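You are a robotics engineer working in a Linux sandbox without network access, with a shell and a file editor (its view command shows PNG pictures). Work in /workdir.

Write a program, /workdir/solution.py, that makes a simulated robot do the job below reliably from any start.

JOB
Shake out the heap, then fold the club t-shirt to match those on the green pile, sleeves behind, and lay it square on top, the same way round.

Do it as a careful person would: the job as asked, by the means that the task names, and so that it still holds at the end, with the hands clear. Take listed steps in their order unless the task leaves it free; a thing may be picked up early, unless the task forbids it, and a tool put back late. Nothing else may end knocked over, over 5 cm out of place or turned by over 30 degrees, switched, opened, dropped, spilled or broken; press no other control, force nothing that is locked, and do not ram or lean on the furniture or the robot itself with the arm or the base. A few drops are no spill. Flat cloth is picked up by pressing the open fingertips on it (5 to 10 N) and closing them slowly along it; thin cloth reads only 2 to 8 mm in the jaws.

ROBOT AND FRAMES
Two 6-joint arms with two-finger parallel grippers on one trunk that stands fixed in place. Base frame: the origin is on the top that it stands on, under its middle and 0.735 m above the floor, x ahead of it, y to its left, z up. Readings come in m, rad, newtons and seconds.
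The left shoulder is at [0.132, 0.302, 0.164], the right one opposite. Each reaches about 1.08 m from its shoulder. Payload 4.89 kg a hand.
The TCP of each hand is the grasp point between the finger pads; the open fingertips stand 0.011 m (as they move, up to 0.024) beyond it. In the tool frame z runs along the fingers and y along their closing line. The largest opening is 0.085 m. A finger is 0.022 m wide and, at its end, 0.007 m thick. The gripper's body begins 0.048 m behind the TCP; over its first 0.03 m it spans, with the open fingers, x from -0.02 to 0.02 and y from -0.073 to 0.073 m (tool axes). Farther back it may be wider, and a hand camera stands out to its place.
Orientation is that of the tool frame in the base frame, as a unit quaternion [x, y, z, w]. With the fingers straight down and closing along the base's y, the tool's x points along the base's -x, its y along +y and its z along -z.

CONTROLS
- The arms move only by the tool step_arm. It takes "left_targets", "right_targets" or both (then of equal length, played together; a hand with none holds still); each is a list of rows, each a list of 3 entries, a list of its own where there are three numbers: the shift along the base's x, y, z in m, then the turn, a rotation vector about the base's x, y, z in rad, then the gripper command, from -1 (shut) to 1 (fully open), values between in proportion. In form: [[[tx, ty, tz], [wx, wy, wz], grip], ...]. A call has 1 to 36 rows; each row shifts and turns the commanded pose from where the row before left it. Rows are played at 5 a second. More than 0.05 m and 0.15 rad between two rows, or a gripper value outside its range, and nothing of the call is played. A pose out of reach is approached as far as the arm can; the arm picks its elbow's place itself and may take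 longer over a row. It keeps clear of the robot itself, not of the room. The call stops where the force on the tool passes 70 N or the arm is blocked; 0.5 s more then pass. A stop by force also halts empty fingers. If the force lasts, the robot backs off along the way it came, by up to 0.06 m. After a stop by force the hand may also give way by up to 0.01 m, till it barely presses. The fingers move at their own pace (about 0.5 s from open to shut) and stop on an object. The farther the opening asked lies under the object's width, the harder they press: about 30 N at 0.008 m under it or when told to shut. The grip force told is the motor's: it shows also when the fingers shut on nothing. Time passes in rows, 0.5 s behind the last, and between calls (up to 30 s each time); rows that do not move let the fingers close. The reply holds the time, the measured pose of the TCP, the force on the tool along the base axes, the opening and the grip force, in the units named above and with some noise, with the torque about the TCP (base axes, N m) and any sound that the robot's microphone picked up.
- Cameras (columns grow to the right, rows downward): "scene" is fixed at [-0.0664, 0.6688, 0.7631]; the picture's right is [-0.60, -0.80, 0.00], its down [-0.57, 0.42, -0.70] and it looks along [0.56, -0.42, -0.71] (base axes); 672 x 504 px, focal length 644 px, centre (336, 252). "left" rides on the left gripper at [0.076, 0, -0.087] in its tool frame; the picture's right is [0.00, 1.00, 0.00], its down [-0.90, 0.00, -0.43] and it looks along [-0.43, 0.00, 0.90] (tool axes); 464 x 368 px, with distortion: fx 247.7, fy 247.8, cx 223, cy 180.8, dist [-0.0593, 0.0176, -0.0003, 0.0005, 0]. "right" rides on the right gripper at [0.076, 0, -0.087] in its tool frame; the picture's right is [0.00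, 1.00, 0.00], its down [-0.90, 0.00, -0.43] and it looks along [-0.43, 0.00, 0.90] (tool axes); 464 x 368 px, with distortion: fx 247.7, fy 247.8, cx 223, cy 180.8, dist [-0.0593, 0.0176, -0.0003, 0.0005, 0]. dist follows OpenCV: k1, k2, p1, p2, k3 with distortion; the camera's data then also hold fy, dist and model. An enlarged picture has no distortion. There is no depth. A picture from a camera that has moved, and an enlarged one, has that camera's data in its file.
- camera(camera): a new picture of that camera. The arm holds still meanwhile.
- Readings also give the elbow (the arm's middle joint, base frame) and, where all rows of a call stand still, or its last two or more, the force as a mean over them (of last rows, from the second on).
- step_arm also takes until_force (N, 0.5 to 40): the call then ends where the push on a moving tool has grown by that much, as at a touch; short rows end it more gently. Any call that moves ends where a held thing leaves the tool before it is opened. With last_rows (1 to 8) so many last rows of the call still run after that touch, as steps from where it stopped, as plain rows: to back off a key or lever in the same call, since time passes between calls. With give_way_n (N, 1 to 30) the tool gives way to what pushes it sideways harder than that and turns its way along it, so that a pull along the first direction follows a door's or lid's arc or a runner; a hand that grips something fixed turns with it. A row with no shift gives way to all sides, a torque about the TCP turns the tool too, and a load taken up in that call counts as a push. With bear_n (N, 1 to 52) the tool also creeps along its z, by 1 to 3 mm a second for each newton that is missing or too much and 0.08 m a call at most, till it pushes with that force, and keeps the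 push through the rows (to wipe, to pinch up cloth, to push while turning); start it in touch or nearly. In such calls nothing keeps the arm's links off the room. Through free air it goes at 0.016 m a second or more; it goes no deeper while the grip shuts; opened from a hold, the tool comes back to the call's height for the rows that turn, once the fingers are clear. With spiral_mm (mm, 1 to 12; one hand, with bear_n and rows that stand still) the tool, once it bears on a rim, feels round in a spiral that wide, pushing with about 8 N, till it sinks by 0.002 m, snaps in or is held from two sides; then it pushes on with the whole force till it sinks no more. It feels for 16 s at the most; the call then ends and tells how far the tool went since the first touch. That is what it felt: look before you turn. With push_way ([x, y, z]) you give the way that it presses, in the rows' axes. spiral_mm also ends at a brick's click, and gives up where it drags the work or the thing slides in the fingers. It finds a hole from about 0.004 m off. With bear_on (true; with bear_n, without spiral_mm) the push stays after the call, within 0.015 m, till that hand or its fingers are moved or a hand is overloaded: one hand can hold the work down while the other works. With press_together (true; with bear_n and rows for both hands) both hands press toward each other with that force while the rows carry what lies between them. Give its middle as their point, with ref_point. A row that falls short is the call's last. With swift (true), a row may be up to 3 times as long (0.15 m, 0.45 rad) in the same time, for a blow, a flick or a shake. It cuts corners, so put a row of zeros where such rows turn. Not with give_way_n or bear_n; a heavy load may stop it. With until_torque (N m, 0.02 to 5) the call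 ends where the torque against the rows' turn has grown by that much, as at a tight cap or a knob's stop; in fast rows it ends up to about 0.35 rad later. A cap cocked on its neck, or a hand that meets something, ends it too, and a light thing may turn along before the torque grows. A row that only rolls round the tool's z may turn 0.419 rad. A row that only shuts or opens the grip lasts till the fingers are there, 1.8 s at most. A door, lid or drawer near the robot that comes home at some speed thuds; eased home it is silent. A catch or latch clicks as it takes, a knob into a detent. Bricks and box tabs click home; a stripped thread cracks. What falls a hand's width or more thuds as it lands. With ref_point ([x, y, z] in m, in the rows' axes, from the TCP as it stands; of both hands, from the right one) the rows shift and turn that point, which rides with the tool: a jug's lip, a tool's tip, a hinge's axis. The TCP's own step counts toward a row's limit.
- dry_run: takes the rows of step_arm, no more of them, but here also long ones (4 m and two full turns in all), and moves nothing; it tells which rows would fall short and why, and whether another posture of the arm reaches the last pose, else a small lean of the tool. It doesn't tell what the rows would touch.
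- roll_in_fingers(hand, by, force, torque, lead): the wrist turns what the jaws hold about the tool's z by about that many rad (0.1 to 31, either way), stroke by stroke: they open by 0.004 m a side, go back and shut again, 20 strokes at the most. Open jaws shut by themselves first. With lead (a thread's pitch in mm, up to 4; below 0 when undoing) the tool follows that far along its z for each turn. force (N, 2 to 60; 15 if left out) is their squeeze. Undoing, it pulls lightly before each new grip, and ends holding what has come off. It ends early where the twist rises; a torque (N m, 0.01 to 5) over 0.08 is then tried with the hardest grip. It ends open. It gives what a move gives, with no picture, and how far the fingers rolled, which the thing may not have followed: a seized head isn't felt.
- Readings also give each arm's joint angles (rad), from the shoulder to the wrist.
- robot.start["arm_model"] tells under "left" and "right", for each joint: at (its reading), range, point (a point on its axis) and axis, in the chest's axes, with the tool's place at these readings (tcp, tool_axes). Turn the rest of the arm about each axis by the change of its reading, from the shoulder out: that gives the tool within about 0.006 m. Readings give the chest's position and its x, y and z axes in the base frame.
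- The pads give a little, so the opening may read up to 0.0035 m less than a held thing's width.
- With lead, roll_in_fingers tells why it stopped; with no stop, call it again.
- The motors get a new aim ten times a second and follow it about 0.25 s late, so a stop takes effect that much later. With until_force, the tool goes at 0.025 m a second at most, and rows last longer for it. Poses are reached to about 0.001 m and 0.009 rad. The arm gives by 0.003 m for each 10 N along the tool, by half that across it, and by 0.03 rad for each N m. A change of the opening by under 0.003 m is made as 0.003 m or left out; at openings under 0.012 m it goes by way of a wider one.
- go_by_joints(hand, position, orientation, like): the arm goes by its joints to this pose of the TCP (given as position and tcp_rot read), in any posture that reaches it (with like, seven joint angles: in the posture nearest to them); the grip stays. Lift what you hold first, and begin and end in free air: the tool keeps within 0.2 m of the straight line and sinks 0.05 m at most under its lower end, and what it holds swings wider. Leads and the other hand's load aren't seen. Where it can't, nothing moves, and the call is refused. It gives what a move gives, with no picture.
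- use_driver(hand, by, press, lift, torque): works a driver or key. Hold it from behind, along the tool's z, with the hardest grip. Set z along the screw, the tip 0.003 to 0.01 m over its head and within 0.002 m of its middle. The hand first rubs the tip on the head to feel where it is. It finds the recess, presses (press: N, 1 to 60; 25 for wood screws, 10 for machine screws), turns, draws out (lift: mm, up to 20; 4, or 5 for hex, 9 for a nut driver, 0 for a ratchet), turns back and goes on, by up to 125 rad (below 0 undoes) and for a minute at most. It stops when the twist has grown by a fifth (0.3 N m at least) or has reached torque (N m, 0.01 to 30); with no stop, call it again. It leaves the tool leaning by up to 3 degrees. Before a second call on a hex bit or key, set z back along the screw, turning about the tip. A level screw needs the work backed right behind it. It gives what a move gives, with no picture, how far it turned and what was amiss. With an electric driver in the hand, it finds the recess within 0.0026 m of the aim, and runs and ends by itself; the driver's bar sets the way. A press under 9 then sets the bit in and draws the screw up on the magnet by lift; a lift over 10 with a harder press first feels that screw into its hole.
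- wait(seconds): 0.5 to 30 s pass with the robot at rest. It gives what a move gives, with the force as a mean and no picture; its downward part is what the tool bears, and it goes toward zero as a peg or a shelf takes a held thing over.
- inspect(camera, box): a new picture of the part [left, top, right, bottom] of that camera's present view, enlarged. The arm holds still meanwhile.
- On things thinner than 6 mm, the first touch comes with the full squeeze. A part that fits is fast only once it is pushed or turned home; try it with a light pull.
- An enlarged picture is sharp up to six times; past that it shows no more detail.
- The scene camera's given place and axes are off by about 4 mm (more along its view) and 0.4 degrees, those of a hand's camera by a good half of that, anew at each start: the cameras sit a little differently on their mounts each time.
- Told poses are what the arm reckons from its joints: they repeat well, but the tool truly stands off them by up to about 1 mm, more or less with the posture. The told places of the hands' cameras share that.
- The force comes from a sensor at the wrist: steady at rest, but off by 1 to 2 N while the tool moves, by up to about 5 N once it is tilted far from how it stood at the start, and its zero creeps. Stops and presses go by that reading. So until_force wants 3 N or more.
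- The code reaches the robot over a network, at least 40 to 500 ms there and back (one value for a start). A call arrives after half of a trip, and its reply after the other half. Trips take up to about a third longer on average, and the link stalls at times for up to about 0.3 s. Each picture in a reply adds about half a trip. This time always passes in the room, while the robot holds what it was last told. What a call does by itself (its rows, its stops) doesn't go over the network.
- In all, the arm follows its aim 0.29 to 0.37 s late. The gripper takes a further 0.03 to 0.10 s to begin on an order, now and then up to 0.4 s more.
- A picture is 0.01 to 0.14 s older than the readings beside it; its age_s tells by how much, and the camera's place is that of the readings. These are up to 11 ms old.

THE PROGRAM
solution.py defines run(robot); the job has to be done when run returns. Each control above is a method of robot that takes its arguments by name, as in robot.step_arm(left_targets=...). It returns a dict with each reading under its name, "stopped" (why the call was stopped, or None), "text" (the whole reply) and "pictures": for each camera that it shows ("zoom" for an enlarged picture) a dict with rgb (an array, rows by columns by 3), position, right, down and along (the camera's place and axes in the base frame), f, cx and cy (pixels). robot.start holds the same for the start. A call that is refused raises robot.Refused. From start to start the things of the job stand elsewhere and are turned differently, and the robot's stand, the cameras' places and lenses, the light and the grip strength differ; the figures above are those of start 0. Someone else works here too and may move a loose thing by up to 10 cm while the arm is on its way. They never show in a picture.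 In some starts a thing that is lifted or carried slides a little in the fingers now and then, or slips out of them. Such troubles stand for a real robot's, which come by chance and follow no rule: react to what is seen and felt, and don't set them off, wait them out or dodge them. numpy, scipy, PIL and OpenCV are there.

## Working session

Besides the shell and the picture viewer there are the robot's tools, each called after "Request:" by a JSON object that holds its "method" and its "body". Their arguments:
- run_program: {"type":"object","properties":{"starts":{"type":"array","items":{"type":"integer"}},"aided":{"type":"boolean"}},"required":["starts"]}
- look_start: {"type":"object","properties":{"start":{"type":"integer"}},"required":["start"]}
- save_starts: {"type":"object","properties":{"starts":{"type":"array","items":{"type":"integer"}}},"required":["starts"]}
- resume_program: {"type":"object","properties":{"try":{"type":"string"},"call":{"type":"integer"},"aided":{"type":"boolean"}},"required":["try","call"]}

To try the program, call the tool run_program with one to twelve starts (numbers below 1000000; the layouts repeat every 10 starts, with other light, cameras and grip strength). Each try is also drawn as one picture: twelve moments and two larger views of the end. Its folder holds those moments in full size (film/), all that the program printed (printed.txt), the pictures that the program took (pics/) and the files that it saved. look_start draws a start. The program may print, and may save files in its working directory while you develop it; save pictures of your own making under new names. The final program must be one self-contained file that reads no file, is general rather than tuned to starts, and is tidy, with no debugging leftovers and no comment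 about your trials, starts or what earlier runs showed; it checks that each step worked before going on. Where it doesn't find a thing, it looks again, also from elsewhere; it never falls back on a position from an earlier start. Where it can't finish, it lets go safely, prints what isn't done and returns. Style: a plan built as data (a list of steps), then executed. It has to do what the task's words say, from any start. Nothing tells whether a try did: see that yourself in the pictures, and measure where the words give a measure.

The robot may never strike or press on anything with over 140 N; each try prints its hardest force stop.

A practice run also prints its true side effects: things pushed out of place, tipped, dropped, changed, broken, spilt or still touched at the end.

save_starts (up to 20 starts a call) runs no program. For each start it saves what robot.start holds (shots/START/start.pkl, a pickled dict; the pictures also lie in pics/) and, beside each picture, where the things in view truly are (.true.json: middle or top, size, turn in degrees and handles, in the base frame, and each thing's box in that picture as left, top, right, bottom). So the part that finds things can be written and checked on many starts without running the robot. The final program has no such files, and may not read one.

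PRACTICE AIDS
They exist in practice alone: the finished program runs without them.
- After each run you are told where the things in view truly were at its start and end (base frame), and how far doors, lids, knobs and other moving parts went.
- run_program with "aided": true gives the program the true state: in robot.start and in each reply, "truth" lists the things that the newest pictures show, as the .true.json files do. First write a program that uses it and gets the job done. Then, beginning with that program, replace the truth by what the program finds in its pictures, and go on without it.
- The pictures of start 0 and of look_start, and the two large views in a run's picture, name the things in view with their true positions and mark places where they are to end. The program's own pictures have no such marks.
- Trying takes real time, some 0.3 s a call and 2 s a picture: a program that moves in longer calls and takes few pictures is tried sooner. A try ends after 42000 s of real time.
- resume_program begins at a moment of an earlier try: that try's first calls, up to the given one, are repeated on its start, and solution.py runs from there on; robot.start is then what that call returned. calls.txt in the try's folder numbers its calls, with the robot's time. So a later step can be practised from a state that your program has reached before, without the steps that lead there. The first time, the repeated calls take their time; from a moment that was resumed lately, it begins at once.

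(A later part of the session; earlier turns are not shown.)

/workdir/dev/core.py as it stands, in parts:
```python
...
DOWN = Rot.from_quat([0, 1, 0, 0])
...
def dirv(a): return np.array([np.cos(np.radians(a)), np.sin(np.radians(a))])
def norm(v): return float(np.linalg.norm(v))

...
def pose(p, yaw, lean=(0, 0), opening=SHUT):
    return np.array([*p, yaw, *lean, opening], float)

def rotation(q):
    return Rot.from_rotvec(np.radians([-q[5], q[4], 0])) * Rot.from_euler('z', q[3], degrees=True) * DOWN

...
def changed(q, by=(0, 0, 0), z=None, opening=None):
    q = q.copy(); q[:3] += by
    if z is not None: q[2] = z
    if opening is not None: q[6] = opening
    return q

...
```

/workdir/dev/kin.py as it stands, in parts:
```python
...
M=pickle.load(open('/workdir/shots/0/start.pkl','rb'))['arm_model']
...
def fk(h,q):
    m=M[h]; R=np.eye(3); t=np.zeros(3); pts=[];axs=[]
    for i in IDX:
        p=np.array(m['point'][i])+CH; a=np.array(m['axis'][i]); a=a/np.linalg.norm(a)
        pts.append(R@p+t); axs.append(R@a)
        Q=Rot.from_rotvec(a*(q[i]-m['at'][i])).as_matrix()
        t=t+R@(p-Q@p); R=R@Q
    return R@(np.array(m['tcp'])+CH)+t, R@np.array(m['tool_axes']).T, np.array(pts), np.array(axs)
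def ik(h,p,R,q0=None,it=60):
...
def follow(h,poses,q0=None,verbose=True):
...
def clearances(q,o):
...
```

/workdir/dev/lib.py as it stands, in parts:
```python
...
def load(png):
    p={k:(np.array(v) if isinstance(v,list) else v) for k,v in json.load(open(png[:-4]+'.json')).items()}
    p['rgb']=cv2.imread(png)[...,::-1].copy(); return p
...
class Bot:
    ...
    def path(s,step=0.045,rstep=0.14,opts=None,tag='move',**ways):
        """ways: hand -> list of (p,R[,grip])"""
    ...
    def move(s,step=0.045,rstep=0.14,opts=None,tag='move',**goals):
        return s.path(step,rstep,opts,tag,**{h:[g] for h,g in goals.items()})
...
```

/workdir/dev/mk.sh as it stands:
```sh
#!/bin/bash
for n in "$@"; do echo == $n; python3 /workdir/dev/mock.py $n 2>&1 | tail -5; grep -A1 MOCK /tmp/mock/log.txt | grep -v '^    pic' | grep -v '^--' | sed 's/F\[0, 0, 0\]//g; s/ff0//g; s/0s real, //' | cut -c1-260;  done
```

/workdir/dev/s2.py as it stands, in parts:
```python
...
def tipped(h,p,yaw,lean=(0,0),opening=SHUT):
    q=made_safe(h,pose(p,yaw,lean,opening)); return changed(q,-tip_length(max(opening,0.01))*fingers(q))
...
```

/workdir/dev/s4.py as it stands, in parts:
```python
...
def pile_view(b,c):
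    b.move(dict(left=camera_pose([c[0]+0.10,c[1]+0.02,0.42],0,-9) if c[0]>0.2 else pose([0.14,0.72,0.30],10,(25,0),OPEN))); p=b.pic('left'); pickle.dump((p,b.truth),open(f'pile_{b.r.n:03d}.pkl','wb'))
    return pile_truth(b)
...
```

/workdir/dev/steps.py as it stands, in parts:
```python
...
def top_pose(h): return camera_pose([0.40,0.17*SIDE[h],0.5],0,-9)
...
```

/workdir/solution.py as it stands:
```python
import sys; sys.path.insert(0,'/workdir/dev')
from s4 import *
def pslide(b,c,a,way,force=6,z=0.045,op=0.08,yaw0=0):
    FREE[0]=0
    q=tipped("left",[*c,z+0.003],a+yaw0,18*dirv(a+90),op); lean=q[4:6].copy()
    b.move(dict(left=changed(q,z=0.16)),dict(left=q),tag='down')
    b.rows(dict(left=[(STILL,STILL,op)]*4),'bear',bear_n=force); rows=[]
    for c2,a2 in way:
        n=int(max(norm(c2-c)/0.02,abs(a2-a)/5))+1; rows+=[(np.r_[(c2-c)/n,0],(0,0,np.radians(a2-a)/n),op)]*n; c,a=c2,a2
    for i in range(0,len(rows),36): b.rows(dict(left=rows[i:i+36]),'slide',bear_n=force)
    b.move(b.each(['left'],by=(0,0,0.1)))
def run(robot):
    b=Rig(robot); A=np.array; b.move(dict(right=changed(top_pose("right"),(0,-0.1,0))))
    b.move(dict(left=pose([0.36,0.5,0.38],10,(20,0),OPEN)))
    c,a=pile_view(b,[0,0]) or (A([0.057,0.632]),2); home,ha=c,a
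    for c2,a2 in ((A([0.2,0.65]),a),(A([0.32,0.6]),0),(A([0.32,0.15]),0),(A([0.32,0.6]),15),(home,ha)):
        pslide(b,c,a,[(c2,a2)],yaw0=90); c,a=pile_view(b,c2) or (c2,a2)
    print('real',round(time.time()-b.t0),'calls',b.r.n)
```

View /workdir/m.png

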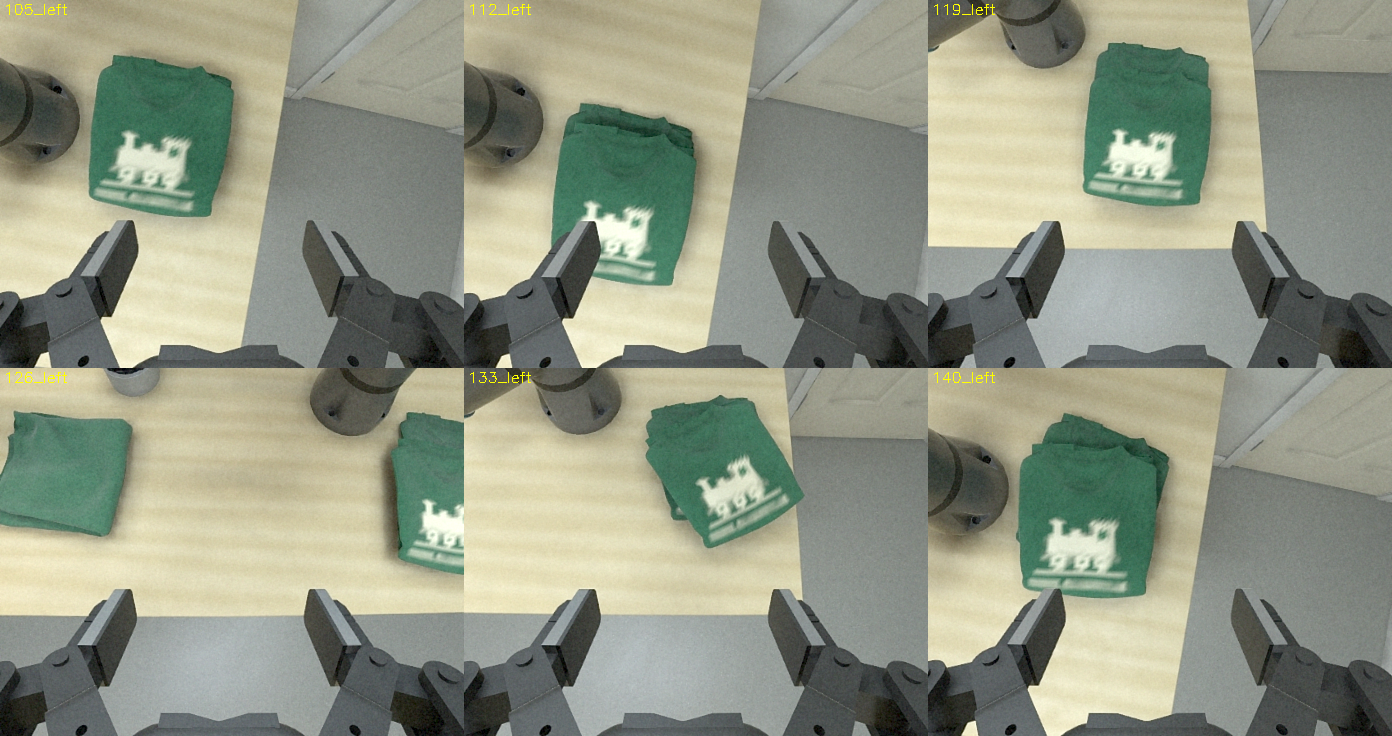

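```bash
cd /workdir
cat dev/kin.py; cat dev/mock.py; cat dev/steps.py
```

```text
import numpy as np, pickle
from scipy.spatial.transform import Rotation as Rot
M=pickle.load(open('/workdir/shots/0/start.pkl','rb'))['arm_model']
CH=np.array([0,0,0.164])
IDX=[0,1,3,4,5,6]
def fk(h,q):
    m=M[h]; R=np.eye(3); t=np.zeros(3); pts=[];axs=[]
    for i in IDX:
        p=np.array(m['point'][i])+CH; a=np.array(m['axis'][i]); a=a/np.linalg.norm(a)
        pts.append(R@p+t); axs.append(R@a)
        Q=Rot.from_rotvec(a*(q[i]-m['at'][i])).as_matrix()
        t=t+R@(p-Q@p); R=R@Q
    return R@(np.array(m['tcp'])+CH)+t, R@np.array(m['tool_axes']).T, np.array(pts), np.array(axs)
def ik(h,p,R,q0=None,it=60):
    q=np.array(M[h]['at'] if q0 is None else q0,float); Rm=R.as_matrix()
    rg=np.array(M[h]['range'])
    for _ in range(it):
        P,Q,pts,axs=fk(h,q)
        e=np.r_[p-P,0.3*Rot.from_matrix(Rm@Q.T).as_rotvec()]
        if np.linalg.norm(e)<1e-4: break
        J=np.r_[np.cross(axs,P-pts).T,0.3*axs.T]
        d=J.T@np.linalg.solve(J@J.T+1e-4*np.eye(6),e); d*=min(1,0.3/np.abs(d).max())
        q[IDX]+=d; q=np.clip(q,rg[:,0],rg[:,1])
    return q,np.linalg.norm(e)
def follow(h,poses,q0=None,verbose=True):
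    q=np.array(M[h]['at'] if q0 is None else q0,float); P,Q,_,_=fk(h,q); Q=Rot.from_matrix(Q)
    for p,R in poses:
        p=np.array(p,float); w=(R*Q.inv()).as_rotvec(); n=int(max(np.linalg.norm(p-P)/0.045,np.linalg.norm(w)/0.14))+1; worst=0;jump=0
        for i in range(1,n+1):
            q2,e=ik(h,P+(p-P)*i/n,Rot.from_rotvec(w*i/n)*Q,q); worst=max(worst,e); jump=max(jump,np.abs(q2-q).max()); q=q2
        P,Q=p,R
        if verbose:
            pts=fk(h,q)[2]
            print(h,np.round(p,2),'q',np.round(q[IDX],2),'err %.3f/%.3f jump %.2f'%(e,worst,jump),'elbow',np.round(pts[2],2),'w1',np.round(pts[3],2),'w2',np.round(pts[5],2))
    return q
def capsules(h,q,o=0.085):
    P,Q,pts,axs=fk(h,q); off=(pts[1]-pts[0])/np.linalg.norm(pts[1]-pts[0]); x,y,z=Q.T; C=P-0.242*z
    return {'base':(pts[0]*[1,1,0],pts[0]+[0,0,0.02],0.068),'shoulder':(pts[0],pts[0]+0.15*off,0.065),'upper':(pts[1],pts[2]+0.131*off,0.055),'elbow':(pts[2],pts[2]+0.152*off,0.064),
      'fore':(pts[2],pts[3],0.045),'w1':(pts[3]-0.015*off,pts[4],0.045),'w2':(pts[4]+0.2*(pts[4]-C),C,0.045),'hand':(C-0.02*z,P-0.10*z,0.044),
      'knuckle':(P-0.066*z-(0.046+o*0.1)*y,P-0.066*z+(0.046+o*0.1)*y,0.02),'cam':(P+0.08*x-0.10*z,P+0.05*x-0.12*z,0.027),'box':(P-0.04*x-0.115*z,P-0.03*x-0.115*z,0.027)}
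FIX={'mastfoot':(np.array([0,0,0.]),np.array([0,0,0.03]),0.05),'bracket':(np.array([-0.07,0,0.105]),np.array([0.055,0,0.105]),0.026),'mast':(np.array([0,0,0.12]),np.array([-0.14,0,0.8]),0.018)}
def cdist(a,b):
    t=np.linspace(0,1,16)[:,None]; A=a[0]+(a[1]-a[0])*t; d=b[1]-b[0]
    s=np.clip((A-b[0])@d/(d@d),0,1)[:,None]; return np.linalg.norm(A-b[0]-s*d,axis=1).min()-a[2]-b[2]
def clearances(q,o):
    C={h:capsules(h,q[h],o[h]) for h in q}; out={}
    for h in C:
        for n,c in C[h].items():
            if n in('base','shoulder'): continue
            out[f'{h}.{n}-window']=min(c[0][0],c[1][0])-c[2]+0.275
            if max(c[0][2],c[1][2])>0.3: out[f'{h}.{n}-windowshelf']=np.linalg.norm(np.maximum(np.array(c[:2])[:,:2]-[-0.255,-0.56],0),axis=1).min()-c[2]-0.05
            out[f'{h}.{n}-table']=min(c[0][2],c[1][2])-c[2]+(0.008 if n=='knuckle' else 0) if min(c[0][0],c[1][0])-c[2]<0.467 else 1
            for m,f in FIX.items(): out[f'{h}.{n}-{m}']=cdist(c,f)
            if n in('hand','knuckle','cam','box','w2'):
                for m in('base','shoulder','upper')+(('fore',) if n!='w2' else ()): out[f'{h}.{n}-{m}']=cdist(c,C[h][m])
    for n,c in C['left'].items():
        for m,d in C['right'].items(): out[f'L.{n}-R.{m}']=cdist(c,d)
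    return out
import sys,os,pickle,numpy as np,cv2
sys.path.insert(0,'/workdir/dev')
from lib import *
from kin import *
class Mock:
    class Refused(Exception): pass
    def __init__(s,n):
        s.n=n; s.start=pickle.load(open(f'/workdir/shots/{n%10}/start.pkl','rb')); st=s.start
        s.q={h:np.array(st[h+'_joint angles']) for h in HANDS}; s.o={h:0.085 for h in HANDS}; s.t=0; s.npic=0; s.hang=0.47
    def reply(s):
        r={'stopped':None,'text':'chest axes','time_s':round(s.t,1),'pictures':{}}
        for h in HANDS:
            P,Q,pts,_=fk(h,s.q[h]); r.update({h+'_position':P.tolist(),h+'_tcp_rot':Rot.from_matrix(Q).as_quat().tolist(),h+'_contact_force':[0,0,0],h+'_opening':round(s.o[h],4),h+'_finger_force':0,h+'_joint angles':s.q[h].tolist()})
        H=[h for h in HANDS if s.o[h]<0.02]
        top=max([np.array(r[h+'_position']) for h in H],key=lambda p:p[2]) if H else np.array([0.3,0,0.7]); s.top=top
        if getattr(s,'fake',None) is not None: r['truth']=[{'name':'green club t-shirt','own_corners':s.fake,'neck':s.fake[0],'lies_open':0}]
        else: r['truth']=[{'name':'green club t-shirt','top_z':0,'corners':[r3(top)]*4,'own_corners':[r3(top),r3(top+[0.08,0.05,-0.33]),r3(top+[-0.05,0,-0.4]),r3(top+[0,0,-s.hang])],'neck':r3(top),'lies_open':0}]
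        return r
    def step_arm(s,left_targets=None,right_targets=None,**o):
        k=3 if o.get('swift') else 1
        T={h:v for h,v in (('left',left_targets),('right',right_targets)) if v}
        assert len({len(v) for v in T.values()})==1
        cur={h:(lambda r:[r[0],Rot.from_matrix(r[1])])(fk(h,s.q[h])) for h in T}; worst={h:[0,0] for h in T}; near={}
        rows=next(iter(T.values())); assert 1<=len(rows)<=36
        for i in range(len(rows)):
            for h in T:
                t,w,g=T[h][i]
                assert np.linalg.norm(t)<=0.05*k+1e-9 and -1<=g<=1,(t,g)
                assert np.linalg.norm(w)<=0.15*k+1e-9 or (np.linalg.norm(w)<=0.419 and np.linalg.norm(t)==0),w
                cur[h]=[cur[h][0]+t,Rot.from_rotvec(w)*cur[h][1]]; q,e=ik(h,*cur[h],s.q[h]); worst[h]=[max(worst[h][0],e),max(worst[h][1],np.abs(q-s.q[h]).max())]; s.q[h]=q; s.o[h]=max(0.004,(g+1)/2*0.085)
            for n,v in clearances(s.q,s.o).items():
                if v<(0.005 if 'window' in n else 0.012 if 'table' in n else 0.025): near[n]=min(near.get(n,1),round(float(v),3))
        for h in T:
            if worst[h][0]>0.003 or worst[h][1]>0.4*k: log('   MOCK',h,'err %.3f jump %.2f'%tuple(worst[h]))
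        if near: log('   MOCK near',near)
        s.t+=0.2*len(rows)+0.8; return s.reply()
    def wait(s,seconds): s.t+=seconds+0.3; return s.reply()
    def camera(s,camera):
        s.t+=0.4; r=s.reply(); s.npic+=1
        if s.npic==1: p=load(f'/workdir/runs/006_start{s.n}/pics/002_left.png')
        else:
            p=dict(s.start['pictures'][camera]); p['rgb']=np.full_like(p['rgb'],120)
            if camera!='scene':
                P,Q,_,_=fk(camera,s.q[camera]); p.update(position=P+Q@[0.076,0,-0.087],right=Q@[0,1,0],down=Q@[-0.9025,0,-0.4305],along=Q@[-0.4305,0,0.9025])
                for z in np.arange(0,s.hang,0.004):
                    uv,d=project(p,s.top-[0,0,z])
                    if d>0.05 and np.abs(uv).max()<900: cv2.circle(p['rgb'],tuple(int(v) for v in uv),int(min(z,s.hang-z)*0.3*248/d)+1,(25,70,45),-1)
        r['pictures']={camera:p}; return r
    def inspect(s,camera,box):
        r=s.camera(camera); r['pictures']={'zoom':r['pictures'][camera]}; return r
if __name__=='__main__':
    import importlib.util
    n=int(sys.argv[1]); os.environ['START']=str(n); os.makedirs('/tmp/mock',exist_ok=True); os.chdir('/tmp/mock')
    if os.path.exists('log.txt'): os.remove('log.txt')
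    sp=importlib.util.spec_from_file_location('solution','/workdir/solution.py'); m=importlib.util.module_from_spec(sp); sp.loader.exec_module(m)
    m.run(Mock(n))
from core import *
from prim import lowest
W,L,SPAN,VS=0.355,0.49,0.532,0.38
HOLD=np.array([0.42,0.22,0.83])
def hang_pose(h,roll=140):
    q=pointing(h,HOLD*[1,SIDE[h],1],52); q[3]-=roll*SIDE[h]; return q
def view_pose(h,z=0.36):
    c=HOLD*[1,-SIDE[h],0]+[0,0,z]; q=pointing(h,c,70,OPEN,-18*SIDE[h]); return changed(q,-0.2*fingers(q))
def top_pose(h): return camera_pose([0.40,0.17*SIDE[h],0.5],0,-9)
def two(w,x=0.33,z=0.58,tilt=10):
    return {h:pose([x,SIDE[h]*w/2,z],-90*SIDE[h],(0,tilt*SIDE[h])) for h in HANDS}
def pinch(b,spots,shift=None,force=7,n=5,z=0.003,high=0.16):
    """spots: hand -> pose at the table with the opening to use"""
    low={h:changed(q,z=(tip_length(q[6])+0.001)*np.cos(np.radians(norm(made_safe(h,q)[4:6])))+z+0.004) for h,q in spots.items()}
    b.move(*([{h:changed(q,z=high) for h,q in spots.items()}] if high else []),{h:changed(q,(0,0,0.03)) for h,q in low.items()},low,tag='down')
    sh=shift or {}
    b.rows({h:[(STILL,STILL,q[6])]*3+[(np.r_[sh.get(h,(0,0)),0]/n,STILL,q[6]*(1-(i+1)/n)) for i in range(n)] for h,q in spots.items()},'press',bear_n=force)
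    b.tell('pinched')
def shake(b,hands,amp=(0,0,-0.12),n=2,k=1,rest=1):
    a=np.array(amp,float)
    b.rows({h:([(a,STILL,0)]*k+[(STILL,STILL,0)]*rest+[(-a,STILL,0)]*k+[(STILL,STILL,0)]*rest)*n for h in hands},'shake',swift=True)
def take_lowest(b,h,tilt=70,up=0.016,tries=2):
    top=b.at[OTHER[h]][:3]
    a=lowest(b.pic(h),top); q=pointing(h,a[0],tilt,OPEN); zt=fingers(q)
    b.move({h:changed(q,-0.12*zt-[0,0,0.02])})
    c=lowest(b.pic(h),top); x,e=tri([a[1],c[1]],[a[2],c[2]]); log('    tip',r3(a[0]),r3(c[0]),r3(x),round(e,4))
    x=c[1]+c[2]*((x-c[1])@c[2])
    if e>0.004 or np.linalg.norm((x-top)[:2])>0.1: log('    doubtful tip')
    q[:3]=x+[0,0,up]; g=changed(q,0.002*zt,opening=SHUT)
    b.move({h:changed(q,-0.06*zt)},{h:changed(q,0.002*zt)},{h:g},{h:g},step=0.035,tag='take')
    b.tell('taken')
    if not 0.001<b.last[h+'_opening']<0.012 and tries:
        b.move({h:q},{h:q},{h:changed(q,-0.1*zt)},{h:view_pose(h)}); b.r.wait(seconds=2); return take_lowest(b,h,tries=tries-1)
    return norm(q[:3]-top)
def top_pics(b,tag):
    b.move({h:top_pose(h) for h in HANDS},tag='top')
    P=[b.pic(h) for h in HANDS]
    pickle.dump((P,b.shirt()),open(f'top_{b.r.n:03d}_{tag}.pkl','wb'))
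    return P
def let_go(b,away,o=0.03,high=0.12):
    b.move(*[{h:changed(b.at[h],np.r_[d*a,z],opening=o) for h,a in away.items()} for d,z in ((0,0),(0,0),(0.012,0.015),(0.025,0.05),(0.025,high))],tag='letgo')
def fake(b,c):
    if os.environ.get('START'): b.r.raw.fake=[r3([*p,0]) for p in c]
def corners(b): return np.array(b.shirt()['own_corners'])[:,:2]
def heap(b,v):
    b.move(dict(left=pose([0.33,0.50,0.35],0,(25,0),OPEN),right=view_pose('right')))
    p=b.pic('left'); bl=min(blobs(green(p['rgb'])),key=lambda k:norm(outline(p,k).mean(0)-[0.3,0.45]))
    T,c=tips(outline(p,bl,0.01))
    _,_,t,d=[t for t in T if norm(t[2]-BASE['left'])>0.24][0]; d=unit(d+unit(t-c)); g=t-0.018*d
    pinch(b,dict(left=pose([*g,0],jaw_yaw('left',g,ang(d)+90),opening=0.06)),z=0.006,high=0.11)
    b.move(b.each(['left'],by=(0,0,0.15)),dict(left=pointing('left',[0.37,0.3,0.5])),dict(left=hang_pose('left',0)))
    b.tell('hung')
    if v['shake']=='z': shake(b,['left'],(0.04,-0.01,-0.14),3,2,0)
    if v['shake']=='x': shake(b,['left'],(0.07,0,-0.02),3,2,0); b.r.wait(seconds=1.5)
    if v['shake']=='y': shake(b,['left'],(0.03,-0.1,-0.06),3,1,0); b.r.wait(seconds=1)
def swap(b,h):
    o=OTHER[h]
    pn=pointing(h,[0.38,0.06*SIDE[h],0.58],25); pn[3]-=50*SIDE[h]; po=pointing(o,[0.38,0.2*SIDE[o],0.44],15); op=changed(po,opening=OPEN)
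    b.move({o:po,h:pn},{o:op},{o:op},{o:changed(op,(0,0.03*SIDE[o],-0.03)),h:changed((pn+hang_pose(h))/2)},{o:view_pose(o),h:hang_pose(h)},tag='swap')
def stretch(b,D,most=0.605):
    S=two(D-0.02)
    b.move({h:changed((S[h]+b.at[h])/2,(0,SIDE[h]*0.03,0)) for h in HANDS},S)
    b.rows({h:[((0,SIDE[h]*0.005,0),STILL,0)]*int(np.clip((most+0.02-D)/0.01,1,36)) for h in HANDS},'stretch',until_force=3)
    w=b.at['left'][1]-b.at['right'][1]-0.012; log('w',round(w,3)); return w
def diagonal(b):
    h='right'
    for k in range(4):
        D=take_lowest(b,h); log('D',round(D,3))
        if os.environ.get('START'): b.r.raw.hang+=0.045
        if k:
            w=stretch(b,D)
            if w>0.53 or k==3: break
        swap(b,h); h=OTHER[h]
    b.move(two(w)); shake(b,HANDS,(0.08,0,-0.05),2,1,1); b.tell('shaken')
    pl=np.array([-0.075,0.21]); u=dirv(132); pr=pl-w*u; way=[two(w,0.54,0.45,0),two(w,0.54,0.10,0),two(w,0.45,0.06,0)]
    for a,c in ((100,(0.33,-0.02)),(118,(0.21,-0.04)),(132,(pr+pl)/2)):
        way.append({h:pose([*(np.array(c)+SIDE[h]*w/2*dirv(a)),0.04],a-90-90*SIDE[h]) for h in HANDS})
    b.move(*way,tag='lay'); b.tell('laid')
    let_go(b,{h:SIDE[h]*u for h in HANDS})
    n=dirv(42); fake(b,[pl,pl-0.25*u+0.22*n,pr,pl-0.16*u+0.32*n] if start_no()%2 else [pr,pr+0.25*u+0.22*n,pl,pr+0.16*u+0.32*n])
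def side_lay(b,hem,sleeve,dh,ds):
    """hem, sleeve: corner places; dh, ds their outward bisectors"""
    G={'hem':hem-0.02*dh,'sleeve':sleeve-0.02*ds}; line=hem-sleeve
    hh='left' if line@dirv(90+35*np.sign(hem[1]+sleeve[1]))>0 else 'right'; P={hh:G['hem'],OTHER[hh]:G['sleeve']}; Dn={hh:dh,OTHER[hh]:ds}
    a=90+wrap(ang(P['left']-P['right'])-90); log('side',hh,'has hem',round(a))
    Y={}
    for h in HANDS:
        n=heading(h,P[h]); Y[h]=n+np.clip(a-90-90*SIDE[h]-n,-168,168)
    pinch(b,{h:pose([*P[h],0],Y[h],opening=0.045) for h in HANDS})
    d=norm(P['left']-P['right']); c=(P['left']+P['right'])/2
    b.move(b.each(HANDS,by=(0,0,0.1)),{h:pose([*((c+[0.36,0])/2+SIDE[h]*d/2*dirv((a+90)/2)),0.33],(Y[h]-90*SIDE[h])/2) for h in HANDS},two(0.34)); b.tell('up')
    w=stretch(b,0.36,0.42); b.move(two(w))
    shake(b,HANDS,(0.08,0,-0.05),2,1,1); b.pic('scene')
    s=-SIDE[hh]; ev=dirv(s*99); eu=dirv(s*9); c=np.array([0.104,-0.17*s])
    E={hh:c+0.014*eu+0.014*ev}; E[OTHER[hh]]=E[hh]+w*unit(-0.081*eu+0.366*ev); a=ang(E['left']-E['right'])
    b.move(two(w,0.54,0.5,0),two(w,0.54,0.10,0),two(w,0.45,0.06,0),{h:pose([*E[h],0.035],a-90-90*SIDE[h]) for h in HANDS},tag='lay'); b.tell('laid')
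    let_go(b,{h:unit(-eu+0.5*SIDE[h]*s*ev) for h in HANDS})
    C=[c,c+W*eu,c+(W+0.088)*eu+VS*ev,c-0.088*eu+VS*ev]
    fake(b,C if s>0 else [C[1],C[0],C[3],C[2]])
def frame_of(C):
    o=(C[0]+C[1])/2; ev=unit((C[2]+C[3])/2-o); eu=np.array([ev[1],-ev[0]])
    return o,eu,ev,(C[1]-C[0])@eu>0
def fold(b,G,out,d,o,lean=30,lift=0.8,zend=0.012,prefer=None,apart=None,drag=0):
    """G: inner finger places, out: outward direction, d: their distances from the fold line"""
    prefer=prefer or dict(left=-50,right=50); apart=apart or {h:np.zeros(2) for h in G}
    Y={h:jaw_yaw(h,G[h],ang(out),prefer[h]) for h in G}
    pinch(b,{h:pose([*(G[h]+out*o/2),0],Y[h],apart[h],o) for h in G},{h:-out*o/2 for h in G})
    way=[]; G={h:G[h]+out*drag for h in G}
    for t in np.linspace(0,1,13)[0 if drag else 1:]:
        th=np.pi*t; s={}
        for h in G:
            q=made_safe(h,pose([*(G[h]-out*d[h]*(1-np.cos(th))),0.003+lift*d[h]*np.sin(th)+zend*t],Y[h],apart[h]-out*lean*t))
            s[h]=changed(q,-0.024*fingers(q))
        way.append(s)
    b.move(*way,tag='fold',step=0.035); b.pic('scene')
    let_go(b,{h:-out for h in G},0.025)
def flat(b,v):
    heap(b,v); diagonal(b); top_pics(b,'diag')
    C=corners(b); k=0 if norm(C[0]-C[2])>norm(C[1]-C[3]) else 1
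    hem,far,sl=C[k],C[k+2],C[3-k]; u=unit(far-hem); n=unit(sl-hem-u*((sl-hem)@u))
    k=unit(sl-hem); side_lay(b,hem,sl,-1.2*unit(u*np.cos(0.35)+n*np.sin(0.35)),1.1*unit(-u+k*(u@k)))
    for again in range(2):
        top_pics(b,'flat'); C=corners(b); o,eu,ev,down=frame_of(C); log('face down',down)
        if down or again: break
        k=int(C[1][0]>C[0][0]); out=eu*np.sign(eu[0])
        side_lay(b,C[k],np.r_[min(C[3-k][0],0.465),C[3-k][1]],unit(out-ev),1.1*out)
    return C
def sides(b,C,op,F=0.105):
    o,eu,ev,down=frame_of(C); hh='left' if ev[1]<0 else 'right'; hs=OTHER[hh]
    for sx in (-1,1):
        out=eu*np.sign(eu[0])*sx; k=int((C[1]-C[0])@out>0); sl=C[3-k]
        G={hh:C[k]-out*(0.008+op)+0.016*ev,hs:sl-out*(0.016+op+max(0,sl[0]-0.47))}
        fold(b,G,out,{h:(G[h]-o)@out-F for h in HANDS},op); top_pics(b,'side')
def half(b,C,mode,op=0.04):
    o,eu,ev,down=frame_of(C); ex=eu*np.sign(eu[0]); vf=L-0.244-0.006; vg=0.008+op
    hh='left' if ev[1]<0 else 'right'; hs=OTHER[hh]
    if mode==1: fold(b,{hs:o+vg*ev},-ev,{hs:vf-vg},op,prefer={hs:0},lift=0.6,zend=0.025,lean=8,drag=0.10)
    else: fold(b,{hh:o+0.078*ex+vg*ev,hs:o-0.078*ex+vg*ev},-ev,{h:vf-vg for h in HANDS},op,prefer=dict(left=0,right=0),apart={hh:22*ex,hs:-5*ex},lift=0.6,zend=0.025,lean=8,drag=0.10)
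    b.move({hh:top_pose(hh)},tag='top')
    top_pics(b,'half')
    return C-0.10*ev
def pile(b):
    b.move(dict(left=pose([0.36,0.5,0.38],10,(20,0),OPEN)),dict(left=pose([0.14,0.72,0.30],10,(25,0),OPEN)))
    p=b.pic('left'); pickle.dump((p,b.truth),open(f'pile_{b.r.n:03d}.pkl','wb'))
    T=[t for t in b.truth if 'folded' in t['name']]
    if not T: return np.array([0.0,0.66]),dirv(5)
    t=max(T,key=lambda t:t['centre'][2]); return np.array(t['centre'][:2]),dirv(t['yaw']-90)
def carry(b,C,op=0.06,over=0.008):
    o,eu,ev,down=frame_of(C); h='left'
    pc,fw=pile(b)
    b.move(dict(left=pose([0.36,0.5,0.38],0,(10,0),OPEN),right=pointing('right',[0.46,-0.1,0.6],0,OPEN)))
    inner=o+(L+over-op)*ev; y=heading(h,inner)+wrap(ang(ev)+90-heading(h,inner)); turn=ang(fw)+90-y
    log('carry yaw',y,turn)
    pinch(b,{h:pose([*(inner+ev*op/2),0],y,opening=op)},{h:-ev*op/2},z=0.012)
    top=inner-0.16*ev; g=pc-fw*(0.122-op+0.025); z=0.31
    way=[pose([*(inner-0.04*ev),0.13],y),pose([*top,z-0.04],y),pose([0.38,max(top[1],0.25),z],y+turn*0.3),pose([0.36,0.55,z],y+turn*0.7),pose([*(pc+0.2*fw),z],y+turn)]
    b.move(*[{h:q} for q in way],tag='carry'); b.pic('scene')
    way=[pose([*(pc+0.17*fw),0.25],y+turn),pose([*(pc+0.10*fw),0.2],y+turn),pose([*(pc-0.0*fw),0.14],y+turn,-10*fw),pose([*g,0.078],y+turn,-20*fw)]
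    b.move(*[{h:q} for q in way],tag='drape',step=0.03); b.pic('scene')
    let_go(b,{h:-fw},0.04); pile(b)
```

```bash
cd /workdir && cat > /tmp/t1.py <<'E'
import sys; sys.path.insert(0,'/workdir/dev')
from core import *
import kin
def chk(poses):
    q=np.array(kin.M['left']['at']); qr=np.array(kin.M['right']['at']); qr=kin.follow('right',[([0.41,-0.3,0.38],DOWN)],verbose=False)
    q=kin.follow('left',[(p[:3],rotation(p)) for p in poses[:2]],verbose=False); out=[]
    for p in poses[2:]:
        q=kin.follow('left',[(p[:3],rotation(p))],q,verbose=False); P=kin.fk('left',q)[0]
        c=kin.clearances(dict(left=q,right=qr),dict(left=0.085,right=0.085)); c={k:v for k,v in c.items() if 'table' not in k}
        k=min(c,key=c.get); out.append(f"{p[0]:.2f}:{k[5:]} {c[k]:.3f}"+('!' if norm(P-p[:3])>0.003 else ''))
    return out
for y in (0.63,0.66):
  for yaw in (0,180):
    for lx in (-30,-15,0,15,30):
        P=[pose([0.3,0.7,0.3],yaw/2,(0,15)),pose([-0.1,0.72,0.2],yaw,(0,15))]+[pose([x,y,0.013],yaw,(lx,0)) for x in (-0.14,-0.07,0,0.06,0.12,0.2)]
        print(y,yaw,lx,chk(P))
E
python3 /tmp/t1.py
```

```text
0.63 0 -30 ['-0.14:hand-window -0.040', '-0.07:hand-window 0.030', '0.00:w2-upper 0.058', '0.06:w2-upper 0.028', '0.12:w2-upper 0.007', '0.20:w2-upper -0.006!']
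0.63 0 -15 ['-0.14:cam-window 0.005', '-0.07:w2-upper 0.055', '0.00:w2-upper 0.022', '0.06:w2-upper 0.003', '0.12:w2-upper -0.006', '0.20:w2-upper -0.007']
0.63 0 0 ['-0.14:cam-window 0.028', '-0.07:w2-upper 0.011', '0.00:w2-upper -0.010!', '0.06:w2-upper -0.009!', '0.12:w2-upper -0.010!', '0.20:w2-upper 0.015']
0.63 0 15 ['-0.14:w2-upper -0.001', '-0.07:w2-upper -0.012!', '0.00:w2-upper -0.012!', '0.06:w2-upper -0.012!', '0.12:w2-upper 0.001', '0.20:w2-upper 0.049']
0.63 0 30 ['-0.14:w2-shoulder -0.010!', '-0.07:w2-shoulder -0.011!', '0.00:w2-shoulder -0.012!', '0.06:w2-upper -0.012!', '0.12:w2-upper 0.028', '0.20:cam-fore 0.041']
0.63 180 -30 ['-0.14:hand-window -0.040', '-0.07:hand-window 0.030', '0.00:cam-shoulder 0.026', '0.06:cam-shoulder 0.001', '0.12:cam-shoulder 0.000', '0.20:w2-upper -0.006!']
0.63 180 -15 ['-0.14:hand-window 0.023', '-0.07:w2-upper 0.055', '0.00:cam-shoulder 0.020', '0.06:w2-upper 0.003', '0.12:w2-upper -0.006', '0.20:w2-upper -0.007']
0.63 180 0 ['-0.14:w2-upper 0.047', '-0.07:w2-upper 0.011', '0.00:w2-upper -0.010!', '0.06:w2-upper -0.009!', '0.12:w2-upper -0.010!', '0.20:w2-upper 0.015']
0.63 180 15 ['-0.14:w2-upper -0.001', '-0.07:w2-upper -0.012!', '0.00:w2-upper -0.012!', '0.06:w2-upper -0.012!', '0.12:w2-upper 0.001', '0.20:w2-upper 0.049']
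0.63 180 30 ['-0.14:w2-shoulder -0.010!', '-0.07:w2-shoulder -0.011!', '0.00:w2-shoulder -0.012!', '0.06:w2-upper -0.012!', '0.12:w2-upper 0.028', '0.20:box-fore 0.061']
0.66 0 -30 ['-0.14:hand-window -0.040', '-0.07:hand-window 0.030', '0.00:hand-fore 0.070', '0.06:w2-upper 0.046', '0.12:w2-upper 0.024', '0.20:w2-upper 0.007']
0.66 0 -15 ['-0.14:cam-window 0.005', '-0.07:hand-fore 0.072', '0.00:w2-upper 0.041', '0.06:w2-upper 0.022', '0.12:w2-upper 0.012', '0.20:w2-upper 0.014']
0.66 0 0 ['-0.14:cam-window 0.028', '-0.07:w2-upper 0.033', '0.00:w2-upper 0.011', '0.06:w2-upper 0.005', '0.12:w2-upper 0.011', '0.20:w2-upper 0.037']
0.66 0 15 ['-0.14:w2-upper 0.025', '-0.07:w2-upper -0.002', '0.00:w2-upper -0.009', '0.06:w2-upper 0.001', '0.12:w2-upper 0.025', '0.20:w2-upper 0.068']
0.66 0 30 ['-0.14:w2-shoulder -0.005', '-0.07:w2-shoulder -0.012!', '0.00:w2-shoulder -0.011', '0.06:w2-upper 0.013', '0.12:cam-fore 0.048', '0.20:cam-fore 0.041']
0.66 180 -30 ['-0.14:hand-window -0.040', '-0.07:hand-window 0.030', '0.00:cam-shoulder 0.061', '0.06:cam-shoulder 0.041', '0.12:w2-upper 0.025', '0.20:w2-upper 0.007']
0.66 180 -15 ['-0.14:hand-window 0.023', '-0.07:hand-fore 0.072', '0.00:w2-upper 0.041', '0.06:w2-upper 0.022', '0.12:w2-upper 0.012', '0.20:w2-upper 0.014']
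0.66 180 0 ['-0.14:w2-upper 0.067', '-0.07:w2-upper 0.033', '0.00:w2-upper 0.011', '0.06:w2-upper 0.005', '0.12:w2-upper 0.011', '0.20:w2-upper 0.037']
0.66 180 15 ['-0.14:w2-upper 0.025', '-0.07:w2-upper -0.002', '0.00:w2-upper -0.009', '0.06:w2-upper 0.001', '0.12:w2-upper 0.025', '0.20:w2-upper 0.068']
0.66 180 30 ['-0.14:w2-shoulder -0.005', '-0.07:w2-shoulder -0.012!', '0.00:w2-shoulder -0.011', '0.06:w2-upper 0.013', '0.12:w2-upper 0.049', '0.20:box-fore 0.060']
```

```bash
cd /workdir && python3 - <<'E'
import pickle,numpy as np,json,glob
st=pickle.load(open('shots/0/start.pkl','rb'))
for k,v in st['arm_model']['left'].items(): print(k,v)
for n in range(10):
    T=pickle.load(open(f'runs/006_start{n}/truth.pkl','rb')) if glob.glob(f'runs/006_start{n}/truth.pkl') else None
    def walk(x):
        if isinstance(x,dict) and 'name' in x: yield x
        elif isinstance(x,(list,tuple)):
            for y in x: yield from walk(y)
        elif isinstance(x,dict):
            for y in x.values(): yield from walk(y)
    S={(tuple(t['centre']),t.get('yaw')) for t in walk(T) if 'folded' in t['name']}
    print(n,S)
t=pickle.load(open('runs/020_start0/pile_013.pkl','rb'))[1]
for x in t: print(x)
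E
```

```text
at [-0.55013, -0.19251, 0.0, 1.8106, 1.61827, 1.57045, -0.5503]
range [[-2.96706, 2.96706], [-1.65806, 1.95477], [0.0, 0.0], [0.03491, 2.86234], [-1.15192, 4.76475], [-2.96706, 2.96706], [-3.05433, 3.05433]]
point [[0.06, 0.42, 0.0], [0.1321, 0.3024, 0.0], [0.1321, 0.3024, 0.0], [-0.0057, 0.3715, 0.4172], [0.3281, 0.5762, 0.3986], [0.3945, 0.4679, 0.3986], [0.4798, 0.5202, 0.2986]]
axis [[0.0, 0.0, -1.0], [-0.5227, 0.8525, 0.0], [0.0, 0.0, 0.0], [-0.5227, 0.8525, 0.0], [0.5227, -0.8525, 0.0], [0.8525, 0.5227, 0.0001], [-0.0003, 0.0003, 1.0]]
slides [False, False, False, False, False, False, False]
tcp [0.4799, 0.5202, 0.1566]
tool_axes [[-1.0, 0.0003, -0.0003], [0.0003, 1.0, -0.0003], [0.0003, -0.0003, -1.0]]
0 {((0.057, 0.632, 0.031), 92.0), ((0.049, 0.627, 0.01), 89.0)}
1 {((0.007, 0.645, 0.031), 109.0), ((-0.002, 0.632, 0.01), 106.0)}
2 {((0.004, 0.632, 0.01), 101.0), ((0.014, 0.645, 0.031), 104.0)}
3 {((0.061, 0.662, 0.031), 89.0), ((0.052, 0.66, 0.01), 86.0)}
4 {((0.056, 0.651, 0.031), 91.0), ((0.047, 0.647, 0.01), 89.0)}
5 {((0.007, 0.672, 0.01), 88.0), ((0.015, 0.676, 0.031), 91.0)}
6 {((0.101, 0.653, 0.01), 89.0), ((0.11, 0.658, 0.031), 92.0)}
7 {((0.001, 0.664, 0.01), 91.0), ((0.012, 0.671, 0.031), 94.0)}
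8 {((0.016, 0.643, 0.031), 110.0), ((0.007, 0.631, 0.01), 107.0)}
9 {((0.077, 0.65, 0.031), 93.0), ((0.067, 0.644, 0.01), 91.0)}
{'name': 'green club t-shirt', 'centre': [0.317, -0.145, 0.011], 'corners': [[0.436, -0.044, 0.005], [0.214, -0.034, 0.018], [0.208, -0.244, 0.015], [0.429, -0.242, 0.019]], 'top_z': 0.038, 'own_corners': [[0.432, -0.205, 0.007], [0.414, -0.133, 0.004], [0.361, -0.183, 0.019], [0.345, -0.117, 0.005]], 'lies_open': 0.29, 'neck': [0.44, -0.153, 0.002]}
{'name': 'folded green t-shirt', 'centre': [0.337, 0.585, 0.031], 'size': [0.215, 0.244, 0.021], 'yaw': 70.0, 'tilt': 0, 'foot_top_z': [0.021, 0.041]}
{'name': 'folded green t-shirt', 'centre': [0.298, 0.583, 0.01], 'size': [0.215, 0.244, 0.021], 'yaw': 63.0, 'tilt': 0, 'foot_top_z': [-0.002, 0.022]}
```

```bash
cd /workdir && cat >> dev/s4.py <<'E'
def shove(b,c,a,c2,a2,face,yaw0,lean=lambda p:0,gap=0.018,z=0.0015,h='left',step=0.02,n=9,op=OPEN):
    half=0.122 if face%180==0 else 0.1075
    def at(c,a,back=0,up=0):
        d=dirv(a+face); p=c-(half+back)*d; ln=lean(p); s,k=np.sin(np.radians(ln)),np.cos(np.radians(ln))
        return tipped(h,[*(p-0.011*k*d),z+0.011*abs(s)+up],yaw0+a,-ln*d,op)
    FREE[0]=100; way=[at(c+(c2-c)*t,a+(a2-a)*t) for t in np.linspace(0,1,n)]
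    b.move({h:at(c,a,gap,0.14)},{h:at(c,a,gap,0.02)},tag='behind')
    b.move({h:at(c,a,gap)},*[{h:q} for q in way],step=step,tag='push')
    b.move({h:at(c2,a2,0.012)},{h:at(c2,a2,0.02,0.02)},{h:at(c2,a2,0.02,0.1)},tag='off'); FREE[0]=0
E
cat > solution.py <<'E'
import sys; sys.path.insert(0,'/workdir/dev')
from s4 import *
def run(robot):
    b=Rig(robot); A=np.array; b.move(dict(right=changed(top_pose("right"),(0,-0.2,0))))
    b.move(dict(left=pose([0.36,0.5,0.38],10,(20,0),OPEN)))
    c,a=pile_view(b,[0,0]) or (A([0.057,0.632]),2); home,ha=c,a
    m=A([0.25,0.665]); shove(b,c,a,m,3,0,0,lambda p:np.interp(p[0],[-0.13,0.0,0.12],[12,25,38])); c,a=pile_view(b,m) or (m,3)
    m=A([0.33,0.665]); shove(b,c,a,m,0,0,0,lambda p:-10); c,a=pile_view(b,m) or (m,0)
    m=A([0.33,0.15]); shove(b,c,a,m,0,-90,-90); c,a=pile_view(b,m) or (m,0)
    m=A([0.33,home[1]]); shove(b,c,a,m,0,90,-90,lambda p:15); c,a=pile_view(b,m) or (m,0)
    shove(b,c,a,home,ha,180,0,lambda p:25); pile_view(b,[0,0])
    print('real',round(time.time()-b.t0),'calls',b.r.n)
E
bash dev/mk.sh 0 2>&1 | tail -40 | cut -c1-200
```

```text
== 0
real 3 calls 29
   MOCK near {'left.knuckle-shoulder': 0.014}
[c7 1s 15.4] off  l:[.093,.657,.116][3,-37,-2] F[0,0,0] o.085
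   MOCK near {'left.knuckle-shoulder': 0.02}
[c8 1s 18.2] move  l:[.363,.685,.305][0,34,0] F[0,0,0] o.085
   MOCK near {'left.w2-upper': 0.024}
[c10 1s 21.4] behind  l:[.101,.657,.033][3,10,1] F[0,0,0] o.085
   MOCK near {'left.w2-shoulder': 0.017, 'left.w2-upper': 0.012}
[c11 1s 24.2] push  l:[.199,.665,.013][0,10,0] F[0,0,0] o.085
   MOCK near {'left.w2-upper': 0.021, 'left.w2-shoulder': 0.024}
[c21 3s 57.0] push  l:[.33,.511,.014][-90,0,-15] F[0,0,0] o.085
   MOCK near {'left.w2-shoulder': 0.024, 'left.w2-upper': 0.021}
[c22 3s 58.6] off  l:[.33,.491,.114][-90,0,-15] F[0,0,0] o.085
```

```bash
cd /workdir && cat > /tmp/t2.py <<'E'
import sys; sys.path.insert(0,'/workdir/dev')
from core import *
import kin
qr=kin.follow('right',[([0.41,-0.3,0.38],DOWN)],verbose=False)
def flipq(q):
    q=q.copy(); q[4]-=np.pi; q[5]*=-1; q[6]+=np.pi*(1 if q[6]<0 else -1); return q
p0=pose([0.33,0.62,0.2],-90)
q0,e=kin.ik('left',p0[:3],rotation(p0),np.array([-1.0,0.2,0,2.2,-0.7,-1.57,0.5]),200); print(np.round(q0,2),e)
def chk(poses):
    q=q0; out=[]
    for p in poses:
        q=kin.follow('left',[(p[:3],rotation(p))],q,verbose=False); P=kin.fk('left',q)[0]
        c=kin.clearances(dict(left=q,right=qr),dict(left=0.085,right=0.085)); c={k:v for k,v in c.items() if 'knuckle-table' not in k and 'hand-table' not in k}
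        k=min(c,key=c.get); out.append(f"{p[0]:.2f},{p[1]:.2f}:{k[5:]} {c[k]:.3f} j4 {q[4]:.2f} j6 {q[6]:.1f}"+('!' if norm(P-p[:3])>0.003 else ''))
    return out
for y in (0.60,0.63):
  for yaw in (0,-180):
        print(y,yaw,*chk([pose([x,y,0.013],yaw) for x in (0.48,0.3,0.2,0.12,0.06,0,-0.07,-0.16)]),sep='\n  ')
print(*chk([pose([0.33,y,0.013],-90) for y in (0.8,0.6,0.42,0.2,0,-0.05)]),sep='\n  ')
E
python3 /tmp/t2.py
```

```text
[-1.05  0.1   0.    1.84 -1.15 -1.57  0.52] 0.016414717663686577
0.6
  0
  0.48,0.60:hand-fore 0.048 j4 -0.85 j6 2.4
  0.30,0.60:hand-fore 0.055 j4 -0.65 j6 2.0
  0.20,0.60:hand-fore 0.057 j4 -0.58 j6 1.6
  0.12,0.60:hand-shoulder 0.025 j4 -0.56 j6 1.1
  0.06,0.60:box-shoulder 0.006 j4 -0.55 j6 0.7
  0.00,0.60:box-shoulder 0.013 j4 -0.56 j6 0.5
  -0.07,0.60:w1-window 0.023 j4 -0.57 j6 0.3
  -0.16,0.60:w1-window -0.056 j4 -0.63 j6 0.2
0.6
  -180
  0.48,0.60:hand-fore 0.048 j4 -0.85 j6 -0.7
  0.30,0.60:hand-fore 0.055 j4 -0.65 j6 -1.1
  0.20,0.60:hand-fore 0.057 j4 -0.58 j6 -1.5
  0.12,0.60:hand-shoulder 0.025 j4 -0.56 j6 -2.0
  0.06,0.60:cam-shoulder -0.005 j4 -0.55 j6 -2.4
  0.00,0.60:cam-shoulder -0.009 j4 -0.56 j6 -2.7
  -0.07,0.60:cam-shoulder 0.021 j4 -0.57 j6 -2.8
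  -0.16,0.60:w1-window -0.056 j4 -0.63 j6 -2.9
0.63
  0
  0.48,0.63:hand-fore 0.047 j4 -0.87 j6 2.4
  0.30,0.63:hand-fore 0.054 j4 -0.67 j6 2.0
  0.20,0.63:hand-fore 0.057 j4 -0.60 j6 1.6
  0.12,0.63:hand-upper 0.056 j4 -0.57 j6 1.2
  0.06,0.63:hand-upper 0.048 j4 -0.57 j6 0.9
  0.00,0.63:box-shoulder 0.053 j4 -0.57 j6 0.6
  -0.07,0.63:w1-window 0.009 j4 -0.59 j6 0.4
  -0.16,0.63:w1-window -0.068 j4 -0.65 j6 0.3
0.63
  -180
  0.48,0.63:hand-fore 0.047 j4 -0.87 j6 -0.8
  0.30,0.63:hand-fore 0.054 j4 -0.67 j6 -1.2
  0.20,0.63:hand-fore 0.057 j4 -0.60 j6 -1.5
  0.12,0.63:hand-upper 0.056 j4 -0.57 j6 -2.0
  0.06,0.63:cam-shoulder 0.038 j4 -0.57 j6 -2.3
  0.00,0.63:cam-shoulder 0.031 j4 -0.57 j6 -2.5
  -0.07,0.63:w1-window 0.009 j4 -0.59 j6 -2.7
  -0.16,0.63:w1-window -0.068 j4 -0.65 j6 -2.8
0.33,0.80:hand-fore 0.047 j4 -0.87 j6 0.3
  0.33,0.60:hand-fore 0.054 j4 -0.67 j6 0.6
  0.33,0.42:hand-fore 0.056 j4 -0.62 j6 1.1
  0.33,0.20:hand-fore 0.053 j4 -0.70 j6 1.9
  0.33,0.00:hand-fore 0.046 j4 -0.92 j6 2.3
  0.33,-0.05:hand-fore 0.044 j4 -0.99 j6 2.4
```

```bash
cd /workdir && sed -i 's/def shove(b,c,a,c2,a2,face,yaw0,lean=lambda p:0,gap=0.018,/def shove(b,c,a,c2,a2,face,yaw0,lean=lambda p:0,off=(0,0),gap=0.018,/; s/p=c-(half+back)\*d; ln/p=c-(half+back)*d+off; ln/' dev/s4.py
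cat > solution.py <<'E'
import sys; sys.path.insert(0,'/workdir/dev')
from s4 import *
def run(robot):
    b=Rig(robot); A=np.array; b.move(dict(right=changed(top_pose("right"),(0,-0.2,0))))
    b.move(dict(left=pose([0.36,0.5,0.38],10,(20,0),OPEN)))
    c,a=pile_view(b,[0,0]) or (A([0.057,0.632]),2); home,ha=c,a
    m=A([0.335,0.70]); shove(b,c,a,m,5,0,0,lambda p:np.interp(p[0],[-0.13,0.0,0.12,0.2],[8,20,22,0]),off=(0,0.012)); c,a=pile_view(b,m) or (m,3)
    m=A([0.345,0.15]); shove(b,c,a,m,0,-90,-90); c,a=pile_view(b,m) or (m,0)
    m=A([0.345,home[1]+0.01]); shove(b,c,a,m,0,90,-90,lambda p:10); c,a=pile_view(b,m) or (m,0)
    shove(b,c,a,home,ha,180,0,lambda p:20); pile_view(b,[0,0])
    print('real',round(time.time()-b.t0),'calls',b.r.n)
E
bash dev/mk.sh 0 2>&1 | tail -40 | cut -c1-200
```

```text
== 0
real 3 calls 24
```

Request:
{"method": "resume_program", "body": {"try": "014_start0", "call": 74, "aided": true}}

```text
start 0: the program ran to its end; ended at 297 s after 24 calls; force stops 0; side effects: none; picture: runs/022_start0/film.png
truly, at the start (base frame, m): green club t-shirt middle [0.289, 0.454, 0.03], its own corners (two of the hem, then the upper outer ends) [[0.24, 0.516, 0.002], [0.264, 0.437, 0.005], [0.229, 0.392, 0.001], [0.298, 0.558, 0.001]], the middle of its top edge [0.354, 0.375, 0.009], 17% lying open
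truly, at the end (base frame, m): green club t-shirt middle [0.21, -0.113, 0.011], its own corners (two of the hem, then the upper outer ends) [[0.136, -0.222, 0.007], [0.215, -0.214, 0.004], [0.166, -0.151, 0.017], [0.236, -0.146, 0.004]], the middle of its top edge [0.189, -0.236, 0.002], 29% lying open; folded green t-shirt middle [0.067, 0.626, 0.031], turned 95.0 degrees
real 118 calls 24
```

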